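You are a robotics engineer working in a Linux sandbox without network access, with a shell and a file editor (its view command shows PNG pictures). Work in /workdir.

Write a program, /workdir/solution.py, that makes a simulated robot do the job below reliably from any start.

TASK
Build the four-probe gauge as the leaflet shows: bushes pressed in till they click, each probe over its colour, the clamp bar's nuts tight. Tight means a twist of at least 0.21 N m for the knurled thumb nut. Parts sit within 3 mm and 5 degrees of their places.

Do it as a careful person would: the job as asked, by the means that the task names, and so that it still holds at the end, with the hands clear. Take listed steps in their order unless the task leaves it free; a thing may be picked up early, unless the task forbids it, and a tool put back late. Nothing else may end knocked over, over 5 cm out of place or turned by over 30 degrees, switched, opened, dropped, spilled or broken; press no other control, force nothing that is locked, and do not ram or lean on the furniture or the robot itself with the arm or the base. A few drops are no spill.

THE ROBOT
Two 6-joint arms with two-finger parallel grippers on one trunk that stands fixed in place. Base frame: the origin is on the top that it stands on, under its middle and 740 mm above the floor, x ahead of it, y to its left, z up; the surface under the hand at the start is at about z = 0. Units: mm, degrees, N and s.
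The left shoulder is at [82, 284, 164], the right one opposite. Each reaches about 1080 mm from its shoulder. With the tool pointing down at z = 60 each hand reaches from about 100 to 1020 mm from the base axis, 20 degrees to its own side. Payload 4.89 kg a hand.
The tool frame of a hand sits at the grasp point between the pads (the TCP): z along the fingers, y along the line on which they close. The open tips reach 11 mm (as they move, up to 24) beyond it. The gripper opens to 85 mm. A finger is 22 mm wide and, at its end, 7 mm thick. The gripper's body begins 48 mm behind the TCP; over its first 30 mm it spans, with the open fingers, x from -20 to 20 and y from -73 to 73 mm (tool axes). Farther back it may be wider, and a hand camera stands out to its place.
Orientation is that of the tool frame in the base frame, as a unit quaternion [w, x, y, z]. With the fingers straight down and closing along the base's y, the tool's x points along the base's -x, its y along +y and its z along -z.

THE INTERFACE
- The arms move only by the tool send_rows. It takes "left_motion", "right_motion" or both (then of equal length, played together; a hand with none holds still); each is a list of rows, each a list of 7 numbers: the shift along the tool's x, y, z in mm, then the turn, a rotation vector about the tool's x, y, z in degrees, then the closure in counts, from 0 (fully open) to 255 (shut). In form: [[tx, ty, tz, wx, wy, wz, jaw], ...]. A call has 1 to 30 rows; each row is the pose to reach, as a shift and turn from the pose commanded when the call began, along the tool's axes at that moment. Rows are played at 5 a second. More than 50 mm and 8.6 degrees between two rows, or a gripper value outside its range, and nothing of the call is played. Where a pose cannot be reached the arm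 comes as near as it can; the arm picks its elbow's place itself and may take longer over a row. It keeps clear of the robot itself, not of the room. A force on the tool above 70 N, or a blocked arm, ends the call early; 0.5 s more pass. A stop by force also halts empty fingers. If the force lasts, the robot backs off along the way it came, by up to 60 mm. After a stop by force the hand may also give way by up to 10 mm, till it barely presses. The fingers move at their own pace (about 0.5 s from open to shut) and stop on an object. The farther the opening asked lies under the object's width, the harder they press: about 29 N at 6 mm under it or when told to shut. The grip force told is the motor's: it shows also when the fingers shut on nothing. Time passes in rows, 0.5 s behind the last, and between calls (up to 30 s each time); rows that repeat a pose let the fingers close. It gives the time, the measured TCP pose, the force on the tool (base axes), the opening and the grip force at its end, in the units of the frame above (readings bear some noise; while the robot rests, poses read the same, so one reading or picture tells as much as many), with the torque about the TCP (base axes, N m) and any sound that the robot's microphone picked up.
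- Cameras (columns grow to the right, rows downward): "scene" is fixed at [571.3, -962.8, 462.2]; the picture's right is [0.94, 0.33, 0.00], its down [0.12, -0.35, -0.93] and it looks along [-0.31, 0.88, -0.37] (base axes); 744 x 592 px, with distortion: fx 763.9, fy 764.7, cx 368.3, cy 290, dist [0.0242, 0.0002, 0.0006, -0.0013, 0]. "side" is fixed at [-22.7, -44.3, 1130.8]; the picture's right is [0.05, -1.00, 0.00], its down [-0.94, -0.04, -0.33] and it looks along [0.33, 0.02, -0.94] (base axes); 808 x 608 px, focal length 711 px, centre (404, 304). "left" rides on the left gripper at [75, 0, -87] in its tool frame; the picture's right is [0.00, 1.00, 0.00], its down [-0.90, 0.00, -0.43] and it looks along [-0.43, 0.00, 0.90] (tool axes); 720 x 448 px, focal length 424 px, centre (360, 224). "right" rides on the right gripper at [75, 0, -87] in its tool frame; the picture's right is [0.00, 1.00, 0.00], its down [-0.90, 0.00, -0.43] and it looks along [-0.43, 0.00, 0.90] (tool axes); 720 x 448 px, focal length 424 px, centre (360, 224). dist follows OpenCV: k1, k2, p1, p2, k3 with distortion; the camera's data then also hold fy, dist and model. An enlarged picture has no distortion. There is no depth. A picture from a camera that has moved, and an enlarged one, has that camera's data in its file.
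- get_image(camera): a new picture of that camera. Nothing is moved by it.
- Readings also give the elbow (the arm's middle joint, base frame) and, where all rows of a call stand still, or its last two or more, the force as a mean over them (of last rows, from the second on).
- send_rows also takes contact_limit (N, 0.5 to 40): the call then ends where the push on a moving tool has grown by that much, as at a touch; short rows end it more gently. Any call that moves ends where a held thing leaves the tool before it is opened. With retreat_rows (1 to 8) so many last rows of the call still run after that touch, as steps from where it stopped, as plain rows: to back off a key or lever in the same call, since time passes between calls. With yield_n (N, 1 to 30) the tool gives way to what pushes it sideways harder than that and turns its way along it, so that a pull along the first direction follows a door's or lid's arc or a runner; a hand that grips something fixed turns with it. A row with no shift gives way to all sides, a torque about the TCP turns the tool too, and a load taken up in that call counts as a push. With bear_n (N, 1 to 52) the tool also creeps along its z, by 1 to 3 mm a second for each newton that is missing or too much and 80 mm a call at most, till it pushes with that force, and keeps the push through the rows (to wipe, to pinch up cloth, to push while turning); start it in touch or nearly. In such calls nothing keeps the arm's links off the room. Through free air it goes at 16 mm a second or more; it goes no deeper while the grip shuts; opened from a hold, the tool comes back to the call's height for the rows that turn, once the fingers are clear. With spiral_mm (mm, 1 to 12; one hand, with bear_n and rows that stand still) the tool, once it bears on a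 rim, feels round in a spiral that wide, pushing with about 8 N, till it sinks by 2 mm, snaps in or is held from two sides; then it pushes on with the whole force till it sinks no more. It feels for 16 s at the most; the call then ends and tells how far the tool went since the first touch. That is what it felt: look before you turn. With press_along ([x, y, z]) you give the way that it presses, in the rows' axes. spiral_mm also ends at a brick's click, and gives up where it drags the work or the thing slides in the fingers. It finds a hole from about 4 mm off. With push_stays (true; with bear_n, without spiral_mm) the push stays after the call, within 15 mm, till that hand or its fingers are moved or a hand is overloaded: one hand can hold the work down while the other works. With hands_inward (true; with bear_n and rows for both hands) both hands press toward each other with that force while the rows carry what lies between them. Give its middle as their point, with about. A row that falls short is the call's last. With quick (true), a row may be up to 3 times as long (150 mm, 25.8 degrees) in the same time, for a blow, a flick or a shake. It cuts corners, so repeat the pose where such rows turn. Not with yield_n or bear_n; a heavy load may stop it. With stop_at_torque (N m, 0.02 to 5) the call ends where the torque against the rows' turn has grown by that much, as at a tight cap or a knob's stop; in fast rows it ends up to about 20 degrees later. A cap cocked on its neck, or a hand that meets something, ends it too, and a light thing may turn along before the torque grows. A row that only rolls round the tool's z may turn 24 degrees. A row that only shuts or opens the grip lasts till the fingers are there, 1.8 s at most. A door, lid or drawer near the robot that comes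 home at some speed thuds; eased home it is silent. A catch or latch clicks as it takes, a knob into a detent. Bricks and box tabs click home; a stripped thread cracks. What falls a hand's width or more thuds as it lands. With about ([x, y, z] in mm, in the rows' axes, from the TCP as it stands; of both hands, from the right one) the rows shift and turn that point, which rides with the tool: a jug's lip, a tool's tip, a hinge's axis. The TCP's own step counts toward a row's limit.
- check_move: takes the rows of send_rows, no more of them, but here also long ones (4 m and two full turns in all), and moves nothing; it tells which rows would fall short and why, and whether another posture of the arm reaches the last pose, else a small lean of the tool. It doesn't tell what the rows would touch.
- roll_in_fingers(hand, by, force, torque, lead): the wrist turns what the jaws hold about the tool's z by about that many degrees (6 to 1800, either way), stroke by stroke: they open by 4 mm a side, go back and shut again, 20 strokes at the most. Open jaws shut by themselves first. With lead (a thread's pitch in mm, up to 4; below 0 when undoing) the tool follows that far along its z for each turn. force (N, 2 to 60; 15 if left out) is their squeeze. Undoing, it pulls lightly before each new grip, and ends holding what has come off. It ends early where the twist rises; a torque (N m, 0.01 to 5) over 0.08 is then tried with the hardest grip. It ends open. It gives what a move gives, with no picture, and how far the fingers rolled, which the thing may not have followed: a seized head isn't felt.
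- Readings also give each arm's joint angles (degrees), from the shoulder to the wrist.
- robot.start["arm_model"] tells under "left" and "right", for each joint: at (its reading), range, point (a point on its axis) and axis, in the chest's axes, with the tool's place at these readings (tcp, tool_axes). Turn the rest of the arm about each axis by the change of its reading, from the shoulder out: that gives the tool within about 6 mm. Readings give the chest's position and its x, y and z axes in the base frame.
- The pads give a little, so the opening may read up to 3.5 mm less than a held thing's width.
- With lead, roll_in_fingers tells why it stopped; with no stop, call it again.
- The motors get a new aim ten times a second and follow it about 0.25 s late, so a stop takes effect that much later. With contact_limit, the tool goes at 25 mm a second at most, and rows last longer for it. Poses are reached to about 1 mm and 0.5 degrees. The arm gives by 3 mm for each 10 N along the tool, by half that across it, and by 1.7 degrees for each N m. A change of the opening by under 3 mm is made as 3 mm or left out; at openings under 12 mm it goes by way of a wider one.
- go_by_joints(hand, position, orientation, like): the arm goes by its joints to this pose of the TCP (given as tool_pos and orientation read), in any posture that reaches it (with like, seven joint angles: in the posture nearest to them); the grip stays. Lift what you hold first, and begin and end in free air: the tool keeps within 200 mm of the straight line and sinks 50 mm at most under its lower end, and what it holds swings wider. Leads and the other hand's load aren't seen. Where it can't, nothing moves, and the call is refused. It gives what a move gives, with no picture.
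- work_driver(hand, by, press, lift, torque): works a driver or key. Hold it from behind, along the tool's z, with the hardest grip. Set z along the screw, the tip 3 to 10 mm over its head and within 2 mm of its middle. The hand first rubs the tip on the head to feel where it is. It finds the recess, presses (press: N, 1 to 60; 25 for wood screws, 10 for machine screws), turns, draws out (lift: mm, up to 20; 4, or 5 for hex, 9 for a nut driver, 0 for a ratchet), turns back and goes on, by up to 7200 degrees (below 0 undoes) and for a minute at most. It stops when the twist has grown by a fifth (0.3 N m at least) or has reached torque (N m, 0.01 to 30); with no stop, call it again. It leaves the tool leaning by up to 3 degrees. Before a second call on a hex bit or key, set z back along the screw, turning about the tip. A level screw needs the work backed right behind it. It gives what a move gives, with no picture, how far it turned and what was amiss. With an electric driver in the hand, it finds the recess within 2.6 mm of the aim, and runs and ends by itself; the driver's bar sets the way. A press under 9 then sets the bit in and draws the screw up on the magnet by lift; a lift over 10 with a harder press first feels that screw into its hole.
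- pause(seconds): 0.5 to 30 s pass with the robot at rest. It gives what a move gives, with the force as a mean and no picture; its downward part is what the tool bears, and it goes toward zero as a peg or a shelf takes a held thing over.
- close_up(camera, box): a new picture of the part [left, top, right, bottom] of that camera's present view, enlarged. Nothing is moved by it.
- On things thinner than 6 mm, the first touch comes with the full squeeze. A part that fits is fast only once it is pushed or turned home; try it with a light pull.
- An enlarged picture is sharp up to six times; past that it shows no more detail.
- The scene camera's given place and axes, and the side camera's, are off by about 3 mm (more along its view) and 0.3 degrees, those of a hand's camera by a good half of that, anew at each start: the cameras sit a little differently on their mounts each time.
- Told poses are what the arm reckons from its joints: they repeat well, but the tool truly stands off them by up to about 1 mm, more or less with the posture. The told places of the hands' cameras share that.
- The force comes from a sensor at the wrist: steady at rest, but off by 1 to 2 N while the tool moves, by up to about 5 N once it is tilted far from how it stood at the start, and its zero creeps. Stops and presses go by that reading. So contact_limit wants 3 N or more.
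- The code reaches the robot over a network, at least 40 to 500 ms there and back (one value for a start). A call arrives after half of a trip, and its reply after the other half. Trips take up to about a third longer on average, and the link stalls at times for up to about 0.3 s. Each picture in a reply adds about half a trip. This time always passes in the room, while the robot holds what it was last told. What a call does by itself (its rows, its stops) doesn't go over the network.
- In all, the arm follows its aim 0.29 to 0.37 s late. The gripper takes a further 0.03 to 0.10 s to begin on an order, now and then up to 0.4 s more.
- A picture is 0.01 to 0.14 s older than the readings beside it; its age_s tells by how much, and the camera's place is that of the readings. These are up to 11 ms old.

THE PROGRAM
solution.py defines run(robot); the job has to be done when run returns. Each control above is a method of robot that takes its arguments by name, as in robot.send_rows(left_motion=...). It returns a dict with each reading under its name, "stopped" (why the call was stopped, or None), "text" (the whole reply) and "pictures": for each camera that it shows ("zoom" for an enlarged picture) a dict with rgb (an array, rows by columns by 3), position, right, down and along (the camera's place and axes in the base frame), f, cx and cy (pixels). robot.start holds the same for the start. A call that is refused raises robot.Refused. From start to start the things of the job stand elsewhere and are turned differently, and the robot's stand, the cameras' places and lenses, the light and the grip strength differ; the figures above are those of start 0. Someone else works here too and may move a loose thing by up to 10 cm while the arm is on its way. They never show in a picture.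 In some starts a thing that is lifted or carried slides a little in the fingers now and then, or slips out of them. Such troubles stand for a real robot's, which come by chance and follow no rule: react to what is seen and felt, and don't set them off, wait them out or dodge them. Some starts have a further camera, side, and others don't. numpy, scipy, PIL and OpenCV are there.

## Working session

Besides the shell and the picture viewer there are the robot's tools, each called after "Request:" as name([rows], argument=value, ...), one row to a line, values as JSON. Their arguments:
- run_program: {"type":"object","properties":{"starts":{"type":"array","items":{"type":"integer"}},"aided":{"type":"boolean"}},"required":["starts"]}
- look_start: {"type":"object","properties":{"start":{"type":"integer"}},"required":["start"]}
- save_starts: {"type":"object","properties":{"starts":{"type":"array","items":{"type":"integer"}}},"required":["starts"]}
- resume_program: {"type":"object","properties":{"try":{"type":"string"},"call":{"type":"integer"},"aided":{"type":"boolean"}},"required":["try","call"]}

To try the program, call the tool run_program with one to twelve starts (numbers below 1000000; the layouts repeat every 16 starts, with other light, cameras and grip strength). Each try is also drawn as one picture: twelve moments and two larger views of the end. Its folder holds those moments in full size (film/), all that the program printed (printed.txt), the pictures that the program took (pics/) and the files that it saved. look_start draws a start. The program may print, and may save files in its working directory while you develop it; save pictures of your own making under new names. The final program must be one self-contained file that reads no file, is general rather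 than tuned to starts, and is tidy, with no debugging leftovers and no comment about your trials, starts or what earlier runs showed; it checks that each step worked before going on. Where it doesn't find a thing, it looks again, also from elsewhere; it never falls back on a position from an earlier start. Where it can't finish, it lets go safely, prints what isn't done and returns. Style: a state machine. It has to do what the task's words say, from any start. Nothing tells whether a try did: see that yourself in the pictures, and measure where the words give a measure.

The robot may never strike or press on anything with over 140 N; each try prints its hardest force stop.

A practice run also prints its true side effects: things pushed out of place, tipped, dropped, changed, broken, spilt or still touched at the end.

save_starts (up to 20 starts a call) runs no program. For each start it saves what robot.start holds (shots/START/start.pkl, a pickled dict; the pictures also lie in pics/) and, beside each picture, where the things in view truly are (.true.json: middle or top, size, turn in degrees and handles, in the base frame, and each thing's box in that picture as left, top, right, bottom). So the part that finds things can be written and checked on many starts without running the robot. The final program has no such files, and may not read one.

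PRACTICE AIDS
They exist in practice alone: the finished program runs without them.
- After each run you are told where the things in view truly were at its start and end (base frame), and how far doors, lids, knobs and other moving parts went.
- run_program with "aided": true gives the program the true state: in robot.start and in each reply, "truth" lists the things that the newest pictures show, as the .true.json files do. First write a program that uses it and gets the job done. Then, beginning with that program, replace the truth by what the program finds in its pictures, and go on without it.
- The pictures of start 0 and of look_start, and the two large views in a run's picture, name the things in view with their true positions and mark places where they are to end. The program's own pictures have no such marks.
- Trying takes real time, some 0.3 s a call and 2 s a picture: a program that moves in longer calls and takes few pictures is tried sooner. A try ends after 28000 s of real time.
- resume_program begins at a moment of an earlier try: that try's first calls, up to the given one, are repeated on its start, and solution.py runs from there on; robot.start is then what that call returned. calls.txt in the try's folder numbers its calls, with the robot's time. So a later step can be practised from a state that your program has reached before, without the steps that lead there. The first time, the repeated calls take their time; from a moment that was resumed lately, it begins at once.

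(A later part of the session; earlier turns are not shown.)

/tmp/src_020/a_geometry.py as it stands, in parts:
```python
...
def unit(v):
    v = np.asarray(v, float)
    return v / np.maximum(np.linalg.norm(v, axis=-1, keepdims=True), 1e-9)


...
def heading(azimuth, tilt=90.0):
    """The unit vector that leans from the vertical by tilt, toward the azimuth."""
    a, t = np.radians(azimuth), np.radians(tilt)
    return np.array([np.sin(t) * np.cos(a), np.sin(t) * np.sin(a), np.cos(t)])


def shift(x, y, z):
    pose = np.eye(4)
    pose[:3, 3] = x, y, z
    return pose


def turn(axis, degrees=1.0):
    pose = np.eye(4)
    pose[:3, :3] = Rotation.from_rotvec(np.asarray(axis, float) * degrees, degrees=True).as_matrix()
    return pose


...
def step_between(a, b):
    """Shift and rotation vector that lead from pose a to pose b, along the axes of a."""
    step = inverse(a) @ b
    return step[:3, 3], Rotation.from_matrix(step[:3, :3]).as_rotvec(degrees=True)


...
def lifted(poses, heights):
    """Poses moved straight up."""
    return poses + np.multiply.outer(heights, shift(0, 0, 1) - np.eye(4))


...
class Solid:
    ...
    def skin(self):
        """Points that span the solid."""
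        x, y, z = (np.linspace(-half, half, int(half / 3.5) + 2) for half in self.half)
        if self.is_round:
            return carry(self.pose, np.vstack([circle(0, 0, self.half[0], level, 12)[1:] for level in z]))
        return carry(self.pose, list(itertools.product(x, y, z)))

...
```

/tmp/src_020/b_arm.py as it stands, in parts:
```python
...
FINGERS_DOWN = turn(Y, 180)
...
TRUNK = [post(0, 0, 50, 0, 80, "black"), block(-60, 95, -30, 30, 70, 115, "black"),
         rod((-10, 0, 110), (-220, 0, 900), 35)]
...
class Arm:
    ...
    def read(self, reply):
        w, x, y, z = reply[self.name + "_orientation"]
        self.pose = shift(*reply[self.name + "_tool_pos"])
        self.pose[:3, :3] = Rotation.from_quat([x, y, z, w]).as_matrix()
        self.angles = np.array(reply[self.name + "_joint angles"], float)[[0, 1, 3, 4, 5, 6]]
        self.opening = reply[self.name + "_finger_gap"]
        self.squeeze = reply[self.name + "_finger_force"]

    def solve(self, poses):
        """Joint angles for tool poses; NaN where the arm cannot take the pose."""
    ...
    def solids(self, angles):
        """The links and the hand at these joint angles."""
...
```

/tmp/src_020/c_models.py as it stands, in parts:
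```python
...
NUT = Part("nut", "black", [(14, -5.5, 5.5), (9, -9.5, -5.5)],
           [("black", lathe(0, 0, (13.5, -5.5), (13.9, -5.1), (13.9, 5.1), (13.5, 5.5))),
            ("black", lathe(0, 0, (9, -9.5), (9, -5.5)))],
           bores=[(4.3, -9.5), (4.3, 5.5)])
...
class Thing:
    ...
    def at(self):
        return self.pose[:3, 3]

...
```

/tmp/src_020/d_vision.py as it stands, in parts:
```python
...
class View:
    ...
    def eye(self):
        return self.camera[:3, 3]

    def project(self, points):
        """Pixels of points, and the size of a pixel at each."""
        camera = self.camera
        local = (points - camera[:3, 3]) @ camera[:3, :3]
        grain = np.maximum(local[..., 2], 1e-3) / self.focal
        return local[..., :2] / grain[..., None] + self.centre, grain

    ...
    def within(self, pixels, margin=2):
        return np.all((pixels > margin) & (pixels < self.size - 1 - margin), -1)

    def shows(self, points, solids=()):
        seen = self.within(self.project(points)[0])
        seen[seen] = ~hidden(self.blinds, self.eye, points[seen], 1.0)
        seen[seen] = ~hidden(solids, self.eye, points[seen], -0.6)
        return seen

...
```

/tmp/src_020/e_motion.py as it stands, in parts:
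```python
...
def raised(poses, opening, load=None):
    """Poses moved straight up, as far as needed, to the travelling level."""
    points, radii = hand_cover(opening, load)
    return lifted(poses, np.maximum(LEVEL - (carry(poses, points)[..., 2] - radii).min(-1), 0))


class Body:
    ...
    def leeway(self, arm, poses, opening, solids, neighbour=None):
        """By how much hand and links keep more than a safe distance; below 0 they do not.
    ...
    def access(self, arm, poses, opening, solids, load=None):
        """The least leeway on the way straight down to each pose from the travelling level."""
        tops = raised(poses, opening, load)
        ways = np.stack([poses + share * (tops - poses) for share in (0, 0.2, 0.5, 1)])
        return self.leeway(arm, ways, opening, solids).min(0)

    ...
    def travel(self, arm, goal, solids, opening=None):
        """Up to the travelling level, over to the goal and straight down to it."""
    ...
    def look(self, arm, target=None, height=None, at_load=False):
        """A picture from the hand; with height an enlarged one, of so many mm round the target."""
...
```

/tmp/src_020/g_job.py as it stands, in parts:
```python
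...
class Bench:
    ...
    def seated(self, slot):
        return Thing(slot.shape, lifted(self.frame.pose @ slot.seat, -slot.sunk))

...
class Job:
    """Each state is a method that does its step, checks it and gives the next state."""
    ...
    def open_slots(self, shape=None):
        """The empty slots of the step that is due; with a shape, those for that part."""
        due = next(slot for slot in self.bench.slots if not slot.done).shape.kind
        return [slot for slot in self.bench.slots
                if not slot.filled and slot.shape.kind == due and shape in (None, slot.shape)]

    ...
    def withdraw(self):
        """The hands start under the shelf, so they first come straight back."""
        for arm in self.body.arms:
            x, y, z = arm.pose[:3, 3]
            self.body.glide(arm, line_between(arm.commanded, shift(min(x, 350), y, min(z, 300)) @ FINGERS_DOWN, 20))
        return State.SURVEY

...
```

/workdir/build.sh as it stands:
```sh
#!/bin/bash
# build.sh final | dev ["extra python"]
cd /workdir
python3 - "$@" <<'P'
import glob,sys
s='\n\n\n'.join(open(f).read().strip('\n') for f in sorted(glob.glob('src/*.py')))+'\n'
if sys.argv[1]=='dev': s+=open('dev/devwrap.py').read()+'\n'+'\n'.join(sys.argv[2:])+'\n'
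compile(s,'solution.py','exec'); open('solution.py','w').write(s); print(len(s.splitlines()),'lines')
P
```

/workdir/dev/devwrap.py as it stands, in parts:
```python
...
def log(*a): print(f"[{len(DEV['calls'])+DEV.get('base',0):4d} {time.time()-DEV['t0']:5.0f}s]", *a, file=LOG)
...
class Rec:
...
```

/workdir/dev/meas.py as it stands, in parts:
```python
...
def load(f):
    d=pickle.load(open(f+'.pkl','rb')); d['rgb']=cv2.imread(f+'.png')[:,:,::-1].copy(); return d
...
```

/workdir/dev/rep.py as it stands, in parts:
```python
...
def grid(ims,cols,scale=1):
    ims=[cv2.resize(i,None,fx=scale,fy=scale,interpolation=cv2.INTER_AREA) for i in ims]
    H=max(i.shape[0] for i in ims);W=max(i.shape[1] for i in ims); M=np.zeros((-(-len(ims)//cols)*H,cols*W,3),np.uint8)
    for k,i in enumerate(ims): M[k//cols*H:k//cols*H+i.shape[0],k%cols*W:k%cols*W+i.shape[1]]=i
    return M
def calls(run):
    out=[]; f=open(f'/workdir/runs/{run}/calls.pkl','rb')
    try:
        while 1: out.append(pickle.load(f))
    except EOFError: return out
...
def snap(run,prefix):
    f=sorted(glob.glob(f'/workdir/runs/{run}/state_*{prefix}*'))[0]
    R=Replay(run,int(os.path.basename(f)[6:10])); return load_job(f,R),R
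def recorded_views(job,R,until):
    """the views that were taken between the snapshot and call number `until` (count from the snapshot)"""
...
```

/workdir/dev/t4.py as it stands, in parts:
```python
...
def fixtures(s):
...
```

```bash
cd /workdir; ls dev; cat dev/mc.py dev/mcf.py dev/mcd.py; cat dev/ex.py
```

```text
bar.py
base0.py
cal.py
colors.py
devwrap.py
ex.py
exp_motion.py
kin0.py
lg.sh
lib.py
mc.py
mcd.py
mcf.py
meas.py
mont.py
rep.py
sub.py
sv.py
t1.py
t2.py
t3.py
t4.py
t5.py
t6.py
t7.py
t8.py
t9.py
u1.py
u2.py
u3.py
u4.py
"""Monte Carlo: parts put down at random near their homes; is there a grasp? usage: mc.py n start..."""
import sys; ARGS=sys.argv[1:]; sys.argv=sys.argv[:1]
exec(open('/workdir/dev/t7.py').read().split('for s in map')[0])
def scene(s):
    views,truth,arms,things=fixtures(s); job=Job(Fake(pickle.load(open(f'shots/{s}/start.pkl','rb')))); b=job.bench
    for a in job.body.arms: a.pose=a.commanded=job.body.parking(a); a.angles=a.solve(a.pose)
    b.fixtures={t.shape:t for t in things if t.shape is not BAR and t.at[0]<1000}; b.slots=slots_for(list(PROBES))
    for t in b.fixtures.values(): t.pose[2,3]=0
    things[1].pose[2,3]=20
    f=f'/tmp/parts{s}.pkl'; names={'bush':BUSH,'nut':NUT,**{p.name:p for p in PROBES.values()}}
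    if not os.path.exists(f):
        pickle.dump([(p.shape.name,p.pose) for p in find_parts(list(PROBES.values())+[BUSH]*4+[NUT]*2,views,solids_of(things))],open(f,'wb'))
    b.loose=[things[1]]+[Thing(names[n],p) for n,p in pickle.load(open(f,'rb'))]
    return job
def sample(job,part,rng,home):
    b=job.bench; solids=b.solids(part); sh=part.shape
    for _ in range(200):
        xy=home[:2]+rng.uniform(30,100)*heading(rng.uniform(0,360))[:2]
        tilt={'bush':rng.choice([75.5,75.5,75.5,180]),'probe':np.degrees(np.arccos(5/(-sh.tip-15))) if sh.kind=='probe' else 0,'nut':rng.choice([0,180])}[sh.kind]
        pose=pointing((*xy,0),heading(rng.uniform(0,360),tilt)); pose=lifted(pose,-carry(pose,sh.skin)[:,2].min())
        ground=max([0]+[z for z in (8,12,22,34) if clearance(b.fixed_solids(),np.array([[*xy,z-1.]]))<0 and clearance(b.fixed_solids(),np.array([[*xy,z+1.]]))>0])
        pose=lifted(pose,ground+0.05)
        for r in np.arange(0,14,1.):
            P=np.array([shift(*r*heading(a))@pose for a in range(0,360,20)]); g=clearance(solids,carry(P,sh.skin))
            if g.max()>-0.01:
                p=P[g.argmax()]; under=carry(p,sh.skin); under=under[under[:,2]<ground+1.5]
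                if all(clearance(solids+[TABLE],u[None])<1.6 for u in under): return p
                break
def cases(job,n,rng):
    b=job.bench
    for slot in b.slots:
        part=next((p for p in b.loose if p.shape is slot.shape),None)
        if part and part.shape is not BAR:
            home=part.at.copy()
            for k in range(n):
                pose=sample(job,part,rng,home)
                if pose is None: continue
                part.pose=pose; yield part,slot
        if part: b.loose.remove(part)
        slot.filled=slot.done=True; slot.sunk=slot.travel
if ARGS and ARGS[0].isdigit():
  for s in map(int,ARGS[1:]):
    job=scene(s); rng=np.random.default_rng(s); out={}
    for part,slot in cases(job,int(ARGS[0]),rng):
        g=job.planner.grasp(part,[slot],0); out.setdefault(part.shape.kind,[]).append(g.cost if g else np.inf)
        if not g:
            with open('/tmp/mc_fail.pkl','ab') as o: pickle.dump((s,job.bench.slots.index(slot),part.pose),o)
    print(s,{k:f'{np.isinf(v).sum()}+{(np.array(v)>14).sum()-np.isinf(v).sum()}/{len(v)}' for k,v in out.items()},flush=True)
import sys; A=sys.argv[1:]; sys.argv=sys.argv[:1]
exec(open('/workdir/dev/mc.py').read())
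def fails():
    f=open('/tmp/mc_fail.pkl','rb'); out=[]
    try:
        while 1: out.append(pickle.load(f))
    except EOFError: pass
    for s,k,pose in out:
        job=scene(s); b=job.bench
        for i,slot in enumerate(b.slots):
            part=next((p for p in b.loose if p.shape is slot.shape),None)
            if i==k: part.pose=pose; yield s,job,part,slot; break
            if part: b.loose.remove(part)
            slot.filled=slot.done=True; slot.sunk=slot.travel
def plan_view(job,part,extra=()):
    S=2.0; im=np.full((300,300,3),255,np.uint8); c=part.at[:2]
    px=lambda P:((P[:,:2]-c)*S*(1,-1)+150).astype(np.int32)
    for so in sorted(job.bench.solids(part),key=lambda so:so.skin()[:,2].max() if so.half.max()<200 else -1):
        if so.half.max()>300: continue
        P=so.skin(); h=P[:,2].max(); g=int(np.clip(235-2.2*h,30,255))
        H=cv2.convexHull(px(P)); cv2.fillConvexPoly(im,H,(g,g,g)); cv2.polylines(im,[H],True,(90,90,90))
    for so in part.solids: cv2.fillConvexPoly(im,cv2.convexHull(px(so.skin())),(0,140,220))
    for P,col in extra: cv2.polylines(im,[cv2.convexHull(px(P))],True,col)
    return im
if not A:
    ims=[]
    for s,job,part,slot in fails():
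        im=plan_view(job,part); cv2.putText(im,f'{s} {part.shape.kind} {part.at.round()}',(3,14),0,0.42,(0,0,255)); ims.append(im)
    cv2.imwrite('/tmp/a.png',grid(ims,6,0.85))
import sys; B=sys.argv[1:]; sys.argv=[sys.argv[0],'x']
exec(open('/workdir/dev/mcf.py').read())
import collections
C=collections.Counter()
_ff=fit_fingers
def fit_fingers(*a):
    r=_ff(*a); C['ff']+=1; C['ff ok']+=r is not None; return r
for n in ('placement','lay_out'):
    def w(f,n):
        def g(*a):
            r=f(*a); C[n]+=1; C[n+' ok']+=r is not None; return r
        return g
    setattr(Planner,n,w(getattr(Planner,n),n))
for s,job,part,slot in fails():
    C.clear(); t0=time.time(); g=job.planner.grasp(part,[slot],0)
    print(s,part.shape.kind,part.at.round(),f'{angle_between(part.axis,Z):.0f}',{k:v for k,v in C.items() if v},f'{time.time()-t0:.0f}s',g and f'cost {g.cost:.1f} {g.arm.name} w {g.width:.0f} tilt {angle_between(g.pose[:3,2],-Z):.0f}',flush=True)
"""re-run all recorded examine states offline (with the calibration redone); usage: ex.py kind run..."""
exec(open('/workdir/dev/rep.py').read())
log=lambda *a:None
def states(run): return sorted(glob.glob(f'/workdir/runs/{run}/state_*'),key=os.path.getmtime)
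def recal(run):
    fs=states(run); k=next(i for i,f in enumerate(fs) if f.endswith('calibrate.pkl'))
    job,R=snap(run,'calibrate'); n=int(os.path.basename(fs[k+1])[6:10])-int(os.path.basename(fs[k])[6:10])
    views=recorded_views(job,R,n); b=job.bench
    for arm in job.body.arms[::-1]:
        frame=b.frame.on_table()
        _fit(frame,[v for v in views if v.arm is arm],b.solids(b.frame),ON_TABLE,(6,3,1.5,1),0.3,(2,2,2.5,.2,.2,.2))
        b.frame.pose=frame.pose
    return [a.mount for a in job.body.arms]
def adopt(job,M):
    for a,m in zip(job.body.arms,M): a.mount=m
    for t in job.bench.fixtures.values(): t.pose=t.on_table().pose
def examines(run,kind=''):
    fs=states(run); M=recal(run)
    for f,g in zip(fs,fs[1:]):
        if f.endswith('examine.pkl'):
            job,R=snap(run,os.path.basename(f)[6:]); adopt(job,M)
            if kind in job.part.shape.name and job.part.shape is not BAR:
                n=int(os.path.basename(g)[6:10])-int(os.path.basename(f)[6:10])
                yield f,job,recorded_views(job,R,n)
if __name__=='__main__':
  for run in sys.argv[2:]:
    for f,job,views in examines(run,sys.argv[1]):
        p=job.part; b=job.bench
        for thing in b.fixtures.values():
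            if clearance(thing.solids, p.solids[0].skin(), enough=60) < 50: b.refit(thing, views, (1, 1, 0.1, 0, 0, 0.3), (2, 1.2))
        fresh=find_parts([p.shape],views,b.solids(p),p.at[:2]+[[-40],[40]])
        found=find_parts([p.shape],views,b.solids(p),p.at[:2]+[[-40],[40]],[p])
        g=''
        if found:
            p.pose=found[0].pose; G=job.planner.grasp(p,job.open_slots(p.shape),0)
            g=G and f'cost {G.cost:.1f} {"direct" if G.direct else ""} w {G.width:.0f}'
        print(run[4:],os.path.basename(f)[6:10],vs_truth(found[0]) if found else 'NONE','' if fresh and found and angle_between(fresh[0].axis,found[0].axis)<10 else 'FRESH-DIFFERS',g,flush=True)
```

```bash
cd /workdir; export OMP_NUM_THREADS=1 OPENBLAS_NUM_THREADS=1; cat > /tmp/h.py <<'E'
exec(open('/workdir/dev/rep.py').read())
job,R=snap('020_start4','0643_pick'); body=job.body; b=job.bench; p=job.part; solids=b.solids(p)
slot=job.open_slots(NUT)[0]; print(b.seated(slot).at)
for arm in body.arms:
    P=np.array([shift(*p.at+16*Z)@turn(Z,y)@FINGERS_DOWN for y in range(0,360,30)])
    print(arm.name,'pick',body.access(arm,P,41,solids).round(0))
    for pitch in (0,15,30,-15,-30):
        P=np.array([shift(*b.seated(slot).at)@turn(Z,y)@FINGERS_DOWN@turn(Y,pitch)@shift(0,0,-16) for y in range(0,360,20)])
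        print(arm.name,'place',pitch,body.access(arm,P,41,solids).round(0))
print({k.name:v.at.round() for k,v in b.fixtures.items()})
E
python3 /tmp/h.py
```

```text
[122.23 -39.66 136.92]
left pick [ 16.  16.  16.  16.  16.  16. -inf  16.  16.  16.  16.  16.]
left place 0 [-15. -21. -24. -26. -26. -23. -inf -12.  -8. -15. -21. -24. -26. -26. -23. -18. -12.  -8.]
left place 15 [-14. -20. -24. -26. -26. -24. -inf -13. -10. -16. -21. -25. -26. -25. -22. -17. -11.  -7.]
left place 30 [-13. -20. -24. -26. -27. -25. -inf -15. -30. -40. -36. -26. -30. -62. -54. -17. -11.  -7.]
left place -15 [-19. -21. -25. -26. -25. -22. -inf -11.  -7. -14. -20. -24. -26. -26. -24. -19. -13. -26.]
left place -30 [-40. -36. -26. -30. -62. -inf -inf -11.  -7. -13. -20. -24. -26. -27. -25. -20. -15. -51.]
right pick [ -3.  -3.  -3.  -3.  -3.  -3.  -3.  -3. -inf  -3.  -3.  -3.]
right place 0 [-15. -21. -24. -26. -26. -23. -18. -12.  -8. -15. -21. -24. -inf -26. -23. -18. -12.  -8.]
right place 15 [-14. -20. -24. -26. -26. -24. -19. -13. -10. -16. -21. -25. -inf -25. -22. -17. -11.  -7.]
right place 30 [-13. -20. -24. -26. -27. -25. -20. -15. -30. -27. -23. -26. -inf -26. -22. -17. -11.  -7.]
right place -15 [-19. -21. -25. -26. -25. -22. -17. -11.  -7. -14. -20. -24. -inf -26. -24. -19. -13. -26.]
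right place -30 [-37. -23. -26. -27. -26. -22. -17. -11.  -7. -13. -20. -24. -inf -27. -25. -20. -15. -51.]
{'frame': array([214., -85.,  -0.]), 'bush board': array([268., 179.,  -0.]), 'bar board': array([ 259., -400.,   -0.]), 'leaflet': array([ 504., -110.,   -0.])}
```

```bash
cd /workdir; export OMP_NUM_THREADS=1 OPENBLAS_NUM_THREADS=1; cat > /tmp/h.py <<'E'
exec(open('/workdir/dev/rep.py').read())
import json
for s in range(16):
    T={}
    for f in glob.glob(f'/workdir/shots/{s}/pics/*.true.json'):
        d=json.load(open(f)); d=d if isinstance(d,list) else d.get('things',d)
        for t in d: T[t['name']]=t
    fr=T['gauge frame']; c=np.array(fr['centre'][:2]); a=fr.get('turn',fr.get('yaw'))
    print(s,c,a,(c+102*heading(a)[:2]).round(),(c-102*heading(a)[:2]).round(),T.get('leaflet',{}).get('centre'), len(glob.glob(f'/workdir/shots/{s}/pics/*side.png')))
job,R=snap('020_start4','0607_tighten'); C=calls('020_start4')
ims=[]
job,R=snap('020_start4','0028_calibrate'); views=recorded_views(job,R,20)+job.views
views.sort(key=lambda v:-v.within(v.project(TRUNK[1].skin())[0]).mean()+v.eye[0]/1e4)
for v in views[:4]:
    im=v.rgb.astype(np.uint8).copy()
    for s in TRUNK[:2]:
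        H=cv2.convexHull(v.project(s.skin())[0].astype(np.int32)); cv2.polylines(im,[H],True,(0,255,0))
    ims.append(im)
cv2.imwrite('/workdir/v/a.png',grid(ims,2)[...,::-1])
E
python3 /tmp/h.py
```

```text
0 [336. -85.] 102.0 [315.  15.] [ 357. -185.] [545.0, -126.0, 133.0] 1
1 [293. -88.] -112.0 [ 255. -183.] [331.   7.] [570.0, -63.0, 133.0] 1
2 [253. -75.] 98.0 [239.  26.] [ 267. -176.] [555.0, -72.0, 133.0] 1
3 [314. -46.] 161.0 [218. -13.] [410. -79.] [571.0, -70.0, 133.0] 1
4 [214. -84.] -26.0 [ 306. -129.] [122. -39.] [503.0, -110.0, 133.0] 1
5 [271. -85.] 8.0 [372. -71.] [170. -99.] [525.0, -75.0, 133.0] 1
6 [363. -42.] -94.0 [ 356. -144.] [370.  60.] [601.0, 22.0, 133.0] 1
7 [326. -85.] -115.0 [ 283. -177.] [369.   7.] [551.0, -187.0, 133.0] 1
8 [347. -24.] -178.0 [245. -28.] [449. -20.] [603.0, -68.0, 133.0] 1
9 [276. -29.] -18.0 [373. -61.] [179.   3.] [564.0, -89.0, 133.0] 1
10 [264.  -2.] -177.0 [162.  -7.] [366.   3.] [571.0, -106.0, 133.0] 1
11 [313. -71.] -90.0 [ 313. -173.] [313.  31.] [539.0, -93.0, 133.0] 1
12 [258. -31.] -90.0 [ 258. -133.] [258.  71.] [527.0, -66.0, 133.0] 1
13 [305. -53.] -9.0 [406. -69.] [204. -37.] [582.0, -3.0, 133.0] 1
14 [277. -75.] 14.0 [376. -50.] [ 178. -100.] [562.0, -142.0, 133.0] 1
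15 [ 283. -142.] 1.0 [ 385. -140.] [ 181. -144.] [559.0, -145.0, 133.0] 1
```

View /workdir/v/a.png

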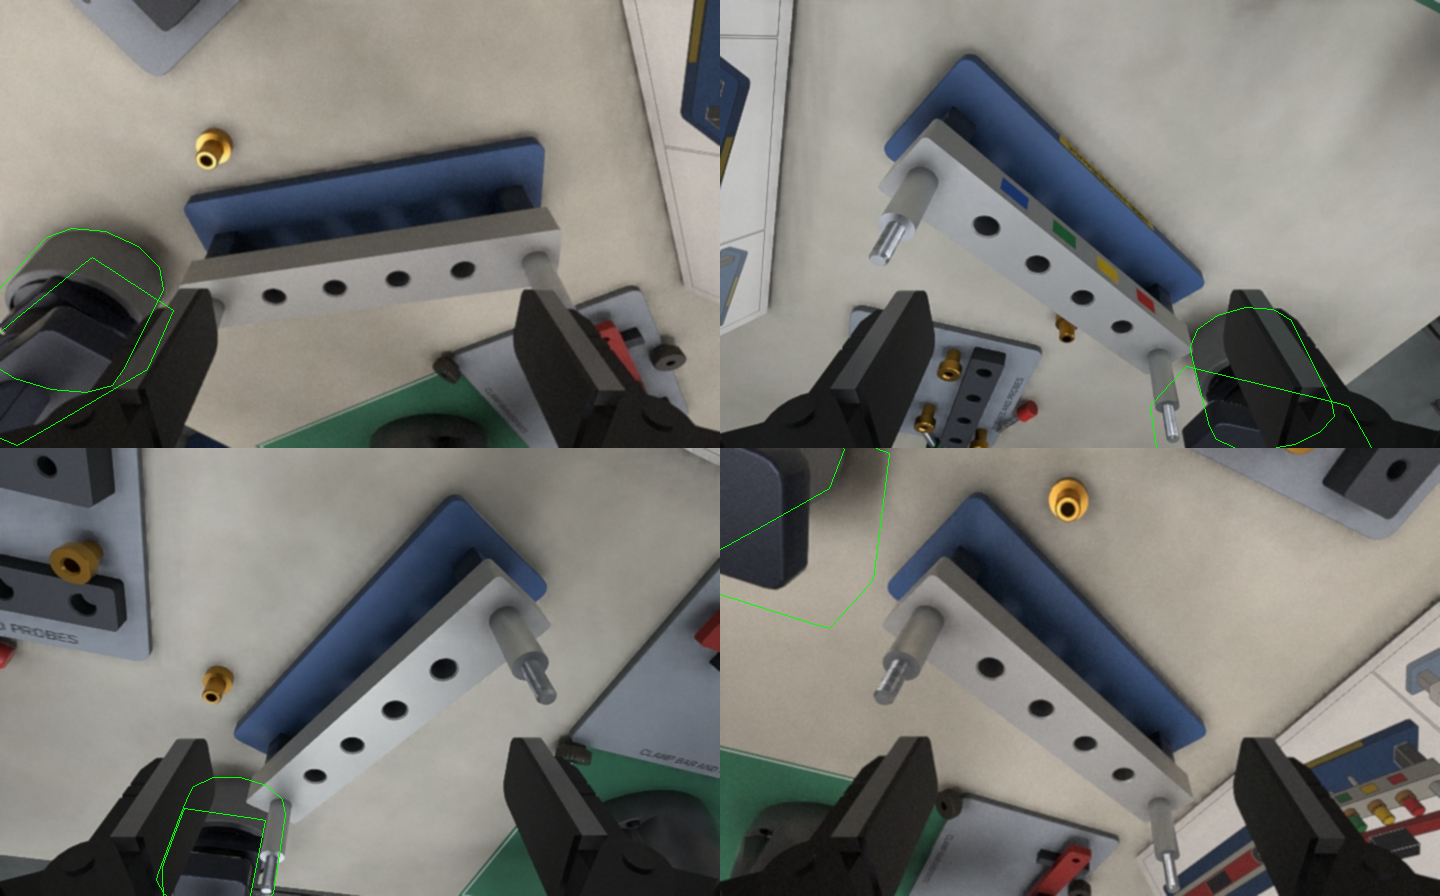

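```bash
cd /workdir; cat > /tmp/exp.py <<'E'
def run(robot):
    import re
    rec=Rec(robot); pickle.dump(dict(rec.start),open('start.pkl','wb')); job=Job(rec); job.withdraw(); body=job.body; L,R=body.arms
    S=[]
    for arm,yaws in ((R,(150,180,210)),(L,(135,180,225))):
        for yaw in yaws:
            for pitch in (35,):
                pose=turn(Z,yaw)@FINGERS_DOWN@turn(Y,pitch); cam=pose@arm.mount
                way=cam[:3,2]; eye=np.array([30,0,100.])-way*330
                pose[:3,3]=eye-cam[:3,3]
                if body.leeway(arm,pose[None],85,S)[0]<0 or raised(pose,85)[2,3]>pose[2,3]+40: log('skip',arm.name,yaw,pose[:3,3]); continue
                try: body.travel(arm,raised(pose,85),S,85); body.look(arm)
                except Trouble as e: log(e)
    body.travel(R,shift(250,-60,260)@FINGERS_DOWN,S,40)
    for x,y in ((122,-39),(100,0),(80,0),(100,-60),(60,-80)):
        for yaw in (0,45,90,135,170,-135,-90,-45):
            top=shift(x,y,260)@turn(Z,yaw)@FINGERS_DOWN
            poses=[shift(250,-60,260)@turn(Z,yaw*k)@FINGERS_DOWN for k in (.5,1)]+[top]+[lifted(top,-10.*k) for k in range(1,24)]
            rows=[np.concatenate(step_between(R.commanded,p)).tolist()+[135] for p in poses]
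            t=robot.check_move(right_motion=rows)['text']
            m=re.search(r'row (\d+): ([^;]*);[^)]*',t)
            log(x,y,yaw,(f'z={260-10*(int(m.group(1))-3)} '+m.group(0)) if m else t[:200].replace('\n',' '))
E
./build.sh dev "$(cat /tmp/exp.py)"
```

```text
2154 lines
```

Request:
run_program(starts=[4], aided=true)

```text
start 4: the program ran to its end; ended at 13 s after 44 calls; force stops 0; side effects: none; picture: runs/021_start4/film.png
truly, at the start (base frame, mm): gauge frame middle [214.0, -84.0, 67.0], turned -26.0 degrees; red gauge probe middle [173.0, 200.0, 11.0], turned -27.0 degrees; yellow gauge probe middle [313.0, 251.0, 48.0], turned -90.0 degrees; green gauge probe middle [260.0, 265.0, 15.0], turned -147.0 degrees; blue gauge probe middle [313.0, 203.0, 45.0], turned -90.0 degrees; red clamp bar middle [304.0, -403.0, 37.0], turned -94.0 degrees; brass guide bush middle [201.0, 244.0, 21.0], turned 29.0 degrees; brass guide bush middle [267.0, 211.0, 21.0], turned -171.0 degrees; brass guide bush middle [172.0, 25.0, 13.0], turned 48.0 degrees; brass guide bush middle [260.0, 104.0, 21.0], turned -56.0 degrees; knurled thumb nut middle [170.0, -278.0, 12.0], turned 152.0 degrees; knurled thumb nut middle [347.0, -380.0, 16.0], turned -179.0 degrees; leaflet middle [503.0, -110.0, 133.0], turned -96.0 degrees; bush board middle [268.0, 179.0, 17.0], turned -90.0 degrees
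truly, at the end (base frame, mm): gauge frame middle [214.0, -84.0, 67.0], turned -26.0 degrees; red gauge probe middle [173.0, 200.0, 11.0], turned -27.0 degrees; yellow gauge probe middle [313.0, 251.0, 48.0], turned -90.0 degrees; green gauge probe middle [260.0, 265.0, 15.0], turned -147.0 degrees; blue gauge probe middle [313.0, 203.0, 45.0], turned -90.0 degrees; red clamp bar middle [304.0, -403.0, 37.0], turned -94.0 degrees; brass guide bush middle [201.0, 244.0, 21.0], turned 29.0 degrees; brass guide bush middle [267.0, 211.0, 21.0], turned -171.0 degrees; brass guide bush middle [172.0, 25.0, 13.0], turned 48.0 degrees; brass guide bush middle [260.0, 104.0, 21.0], turned -56.0 degrees; knurled thumb nut middle [170.0, -278.0, 12.0], turned 152.0 degrees; knurled thumb nut middle [347.0, -380.0, 16.0], turned -179.0 degrees; leaflet middle [503.0, -110.0, 133.0], turned -96.0 degrees; bush board middle [268.0, 179.0, 17.0], turned -90.0 degrees; clamp bar board middle [259.0, -400.0, 10.0], turned -94.0 degrees
```

```bash
cd /workdir; cut -c1-200 runs/021_start4/log.txt; ls runs/021_start4/pics
```

```text
[   0     0s] STATE withdraw None
[   2     6s] skip right 150 [-27.95  31.86 311.69]
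[   2     6s] skip right 180 [-36.11  -1.39 311.69]
[   2     6s] skip right 210 [-26.56 -34.26 311.69]
[   2     6s] skip left 135 [-16.45  45.63 311.14]
[   2     6s] skip left 180 [-35.11  -0.58 311.14]
[   2     6s] skip left 225 [-15.63 -46.45 311.14]
[   4    12s] 122 -39 0 every row is in reach
[   4    12s] 122 -39 45 every row is in reach
[   4    12s] 122 -39 90 every row is in reach
[   4    13s] 122 -39 135 every row is in reach
[   4    13s] 122 -39 170 every row is in reach
[   4    14s] 122 -39 -135 z=260 row 3: joint 6 at its end (1 is at the shoulder); short by 128.0 mm and 3.0 degrees; another posture of the arm reaches the last pose
[   4    14s] 122 -39 -90 every row is in reach
[   4    14s] 122 -39 -45 every row is in reach
[   4    14s] 100 0 0 z=50 row 24: the arm would meet the robot's body; short by 13.0 mm and 0.0 degrees; no clear posture reaches the last pose from here; it does with the tool turned by [-11.0, 11.0
[   4    15s] 100 0 45 every row is in reach
[   4    15s] 100 0 90 every row is in reach
[   4    15s] 100 0 135 every row is in reach
[   4    15s] 100 0 170 every row is in reach
[   4    16s] 100 0 -135 z=260 row 3: joint 6 at its end (1 is at the shoulder); short by 161.0 mm and 3.0 degrees; another posture of the arm reaches the last pose
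[   4    16s] 100 0 -90 every row is in reach
[   4    16s] 100 0 -45 every row is in reach
[   4    17s] 80 0 0 z=140 row 15: the arm would meet the robot's body; short by 8.0 mm and 0.0 degrees; no clear posture reaches the last pose from here; it does with the tool turned by [0.0, 15.0, 0
[   4    17s] 80 0 45 z=30 row 26: the arm would meet the robot's body; short by 4.0 mm and 0.0 degrees; no clear posture reaches the last pose from here; it does with the tool turned by [-11.0, 11.0,
[   4    17s] 80 0 90 z=60 row 23: the arm would meet the robot's body; short by 11.0 mm and 0.0 degrees; no clear posture reaches the last pose from here
[   4    18s] 80 0 135 z=30 row 26: the arm would meet the robot's body; short by 4.0 mm and 0.0 degrees; no clear posture reaches the last pose from here; it does with the tool turned by [-11.0, 11.0
[   4    18s] 80 0 170 every row is in reach
[   4    19s] 80 0 -135 z=260 row 3: joint 6 at its end (1 is at the shoulder); short by 179.0 mm and 3.0 degrees; no clear posture reaches the last pose from here; it does with the tool turned by [11
[   4    19s] 80 0 -90 z=60 row 23: the arm would meet the robot's body; short by 11.0 mm and 0.0 degrees; no clear posture reaches the last pose from here
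[   4    19s] 80 0 -45 z=30 row 26: the arm would meet the robot's body; short by 4.0 mm and 0.0 degrees; no clear posture reaches the last pose from here; it does with the tool turned by [-11.0, 11.0
[   4    19s] 100 -60 0 every row is in reach
[   4    20s] 100 -60 45 every row is in reach
[   4    20s] 100 -60 90 every row is in reach
[   4    20s] 100 -60 135 every row is in reach
[   4    20s] 100 -60 170 every row is in reach
[   4    22s] 100 -60 -135 z=260 row 3: joint 6 at its end (1 is at the shoulder); short by 148.0 mm and 3.0 degrees; another posture of the arm reaches the last pose
[   4    22s] 100 -60 -90 every row is in reach
[   4    22s] 100 -60 -45 every row is in reach
[   4    22s] 60 -80 0 every row is in reach
[   4    23s] 60 -80 45 every row is in reach
[   4    23s] 60 -80 90 every row is in reach
[   4    23s] 60 -80 135 every row is in reach
[   4    23s] 60 -80 170 every row is in reach
[   4    24s] 60 -80 -135 z=260 row 3: joint 6 at its end (1 is at the shoulder); short by 188.0 mm and 3.0 degrees; another posture of the arm reaches the last pose
[   4    24s] 60 -80 -90 every row is in reach
[   4    24s] 60 -80 -45 z=90 row 20: the arm would meet the robot's body; short by 8.0 mm and 0.0 degrees; no clear posture reaches the last pose from here; it does with the tool turned by [0.0, 15.0
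000_left.json
000_left.png
000_right.json
000_right.png
000_scene.json
000_scene.png
000_side.json
000_side.png
```

```bash
cd /workdir; export OMP_NUM_THREADS=1 OPENBLAS_NUM_THREADS=1; cat > /tmp/h.py <<'E'
exec(open('/workdir/dev/rep.py').read())
V=[]
for run in ('020_start4','016_start10','020_start13'):
    job,R=snap(run,'list_parts'); job,R2=snap(run,'withdraw'); M=[a.mount for a in snap(run,'list_parts')[0].body.arms]
    for a,m in zip(job.body.arms,M): a.mount=m; a.white=np.ones(3)
    for v in recorded_views(job,R2,600):
        if v.within(v.project(TRUNK[1].skin())[0]).mean()>0.7 and v.shows(np.array([[80,0,100.]]))[0] and v.focal<500: V.append((run,v))
print(len(V))
ch=[V[0]]
while len(ch)<6: ch.append(max(V,key=lambda rv:min(np.linalg.norm(unit(rv[1].eye-(60,0,100))-unit(c[1].eye-(60,0,100))) for c in ch)))
pickle.dump([(r,v.rgb.astype(np.uint8),v.camera,v.focal,v.centre) for r,v in ch],open('/tmp/stand.pkl','wb'))
ims=[]
for run,v in ch:
    print(run,v.eye.round())
    im=cv2.resize(np.clip(255*(v.rgb/255)**0.6,0,255).astype(np.uint8),None,fx=2,fy=2)
    for s in TRUNK[:2]:
        H=cv2.convexHull((2*v.project(s.skin())[0]+.5).astype(np.int32)); cv2.polylines(im,[H],True,(0,255,0))
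    c=(2*v.project(np.array([30,0,90.]))[0]).astype(int); im=np.pad(im,((300,300),(300,300),(0,0)))[c[1]+60:c[1]+540,c[0]+60:c[0]+540]
    ims.append(im)
cv2.imwrite('/workdir/v/a.png',grid(ims,3)[...,::-1])
E
python3 /tmp/h.py
```

```text
0Traceback (most recent call last):
  File "/tmp/h.py", line 9, in <module>
    ch=[V[0]]
        ~^^^
IndexError: list index out of range
```

View /workdir/v/a.png

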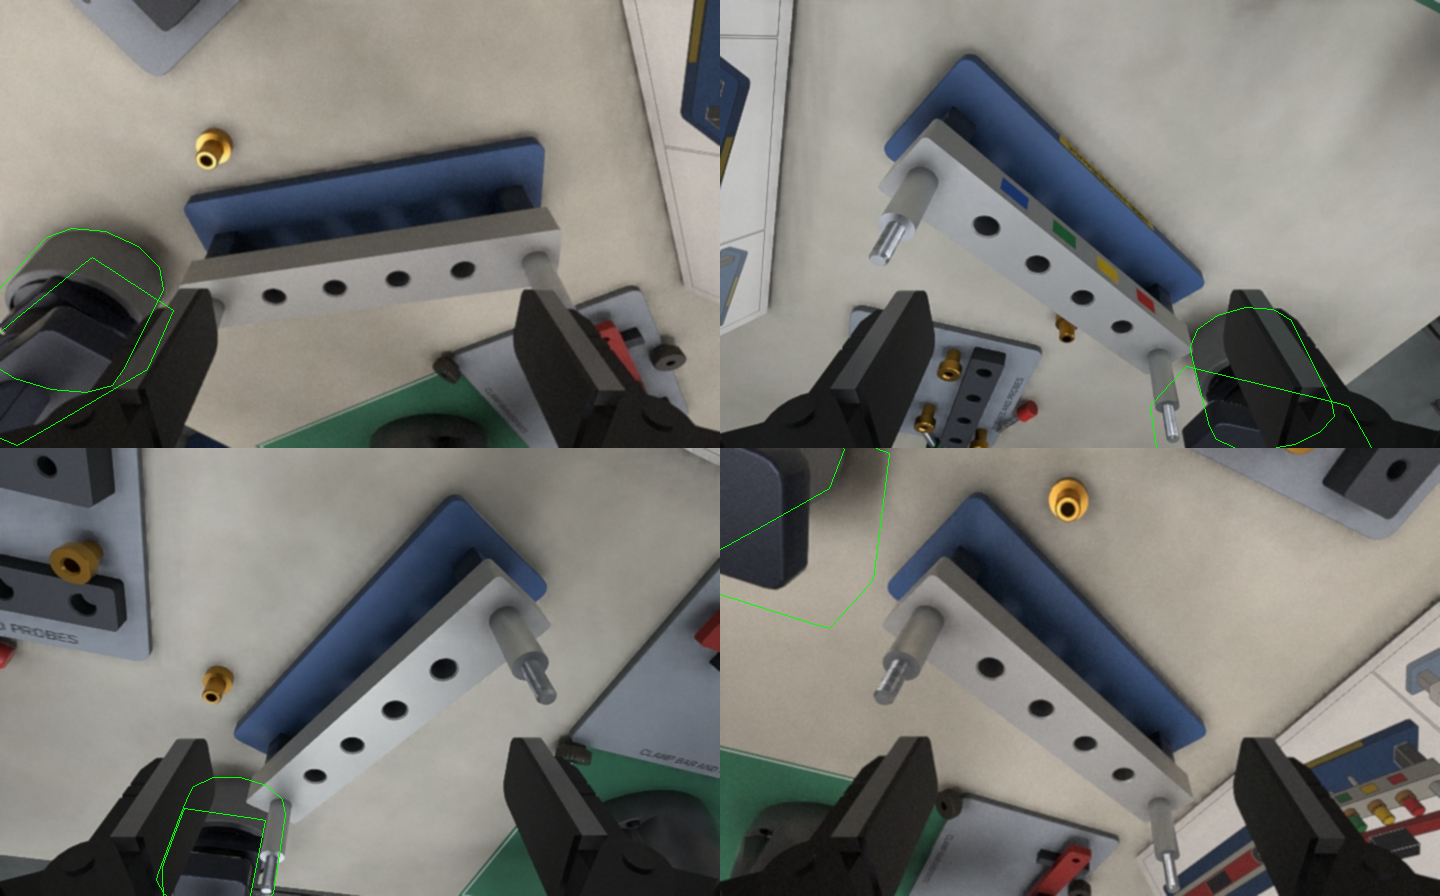

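```bash
cd /workdir; export OMP_NUM_THREADS=1 OPENBLAS_NUM_THREADS=1; sed -i 's/v.shows(np.array(\[\[80,0,100.\]\]))\[0\]/not hidden(v.blinds[:-3],v.eye,np.array([[70,0,100.]]))[0]/; s/mean()>0.7/mean()>0.5/' /tmp/h.py; python3 /tmp/h.py
```

```text
19
020_start4 [ 272. -266.  261.]
016_start10 [314.  66. 104.]
020_start4 [329.  89. 328.]
020_start4 [178. -67. 307.]
016_start10 [ 326. -103.  256.]
016_start10 [314.  66. 185.]
```

View /workdir/v/a.png

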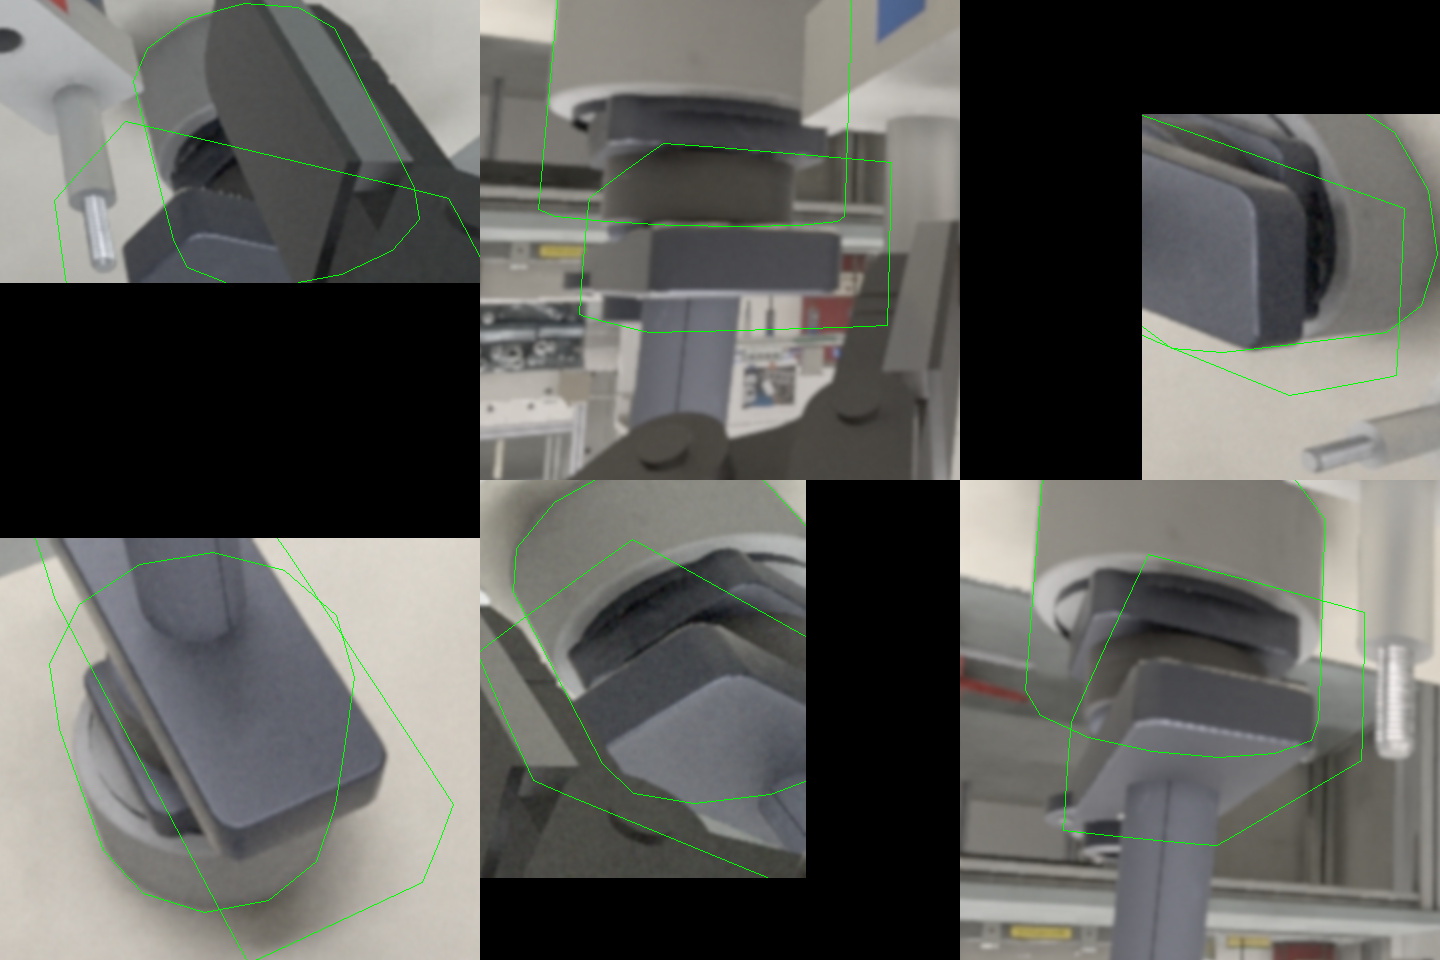

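```bash
cd /workdir; export OMP_NUM_THREADS=1 OPENBLAS_NUM_THREADS=1; cat > /tmp/h2.py <<'E'
import pickle,numpy as np
S=pickle.load(open('/tmp/stand.pkl','rb'))
def proj(k,P):
    r,im,cam,f,c=S[k]; l=(P-cam[:3,3])@cam[:3,:3]; return l[:2]/l[2]*f+c
def ray(k,p):
    r,im,cam,f,c=S[k]; c2=(2*proj(k,np.array([30,0,90.]))).astype(int); px=(np.array(p)+c2+60-300-.5)/2
    d=cam[:3,:3]@np.r_[(px-c)/f,1]; return cam[:3,3],d/np.linalg.norm(d)
def tri(obs):
    A=np.zeros((3,3));b=np.zeros(3)
    for k,p in obs:
        o,d=ray(k,p); M=np.eye(3)-np.outer(d,d); A+=M;b+=M@o
    return np.linalg.solve(A,b).round(1)
print(tri([(3,(225,350)),(5,(352,260)),(1,(358,290)),(2,(297,348))]), tri([(3,(388,272)),(5,(180,240)),(1,(170,293)),(2,(297,200))]))
def at_z(k,p,z):
    o,d=ray(k,p); return (o+d*(z-o[2])/d[2]).round(1)
print('pole base',[at_z(3,p,103) for p in ((140,110),(195,163),(245,120))])
def at_x(k,p,x):
    o,d=ray(k,p); return (o+d*(x-o[0])/d[0]).round(1)
print([at_x(5,p,0) for p in ((167,320),(257,320),(152,478),(250,478))])
E
python3 /tmp/h2.py
cat > /tmp/h.py <<'E'
exec(open('/workdir/dev/rep.py').read())
st=pickle.load(open('/workdir/runs/020_start4/start.pkl','rb')); ims=[]
for c in ('scene','side'):
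    p=st['pictures'][c]; im=np.ascontiguousarray(p['rgb']).copy(); Rm=np.column_stack([p[k] for k in ('right','down','along')])
    for s in TRUNK:
        l=(s.skin()-p['position'])@Rm; l=l[l[:,2]>50]; px=l[:,:2]/l[:,2:]*p['f']+(p['cx'],p['cy'])
        cv2.polylines(im,[cv2.convexHull(px.astype(np.int32))],True,(0,255,0))
    ims.append(im)
cv2.imwrite('/workdir/v/a.png',grid(ims,2)[...,::-1])
E
python3 /tmp/h.py
```

```text
[ 70.2 -24.1 104.5] [ 70.3  25.9 105.9]
pole base [array([-17.8, -10.7, 103. ]), array([  7.9,  -4.2, 103. ]), array([  0.2,  16.2, 103. ])]
[array([  0. ,  16.6, 113.1]), array([  0. , -14.2, 109. ]), array([  0. ,  18.3, 168.3]), array([  0. , -14.2, 167.5])]
```

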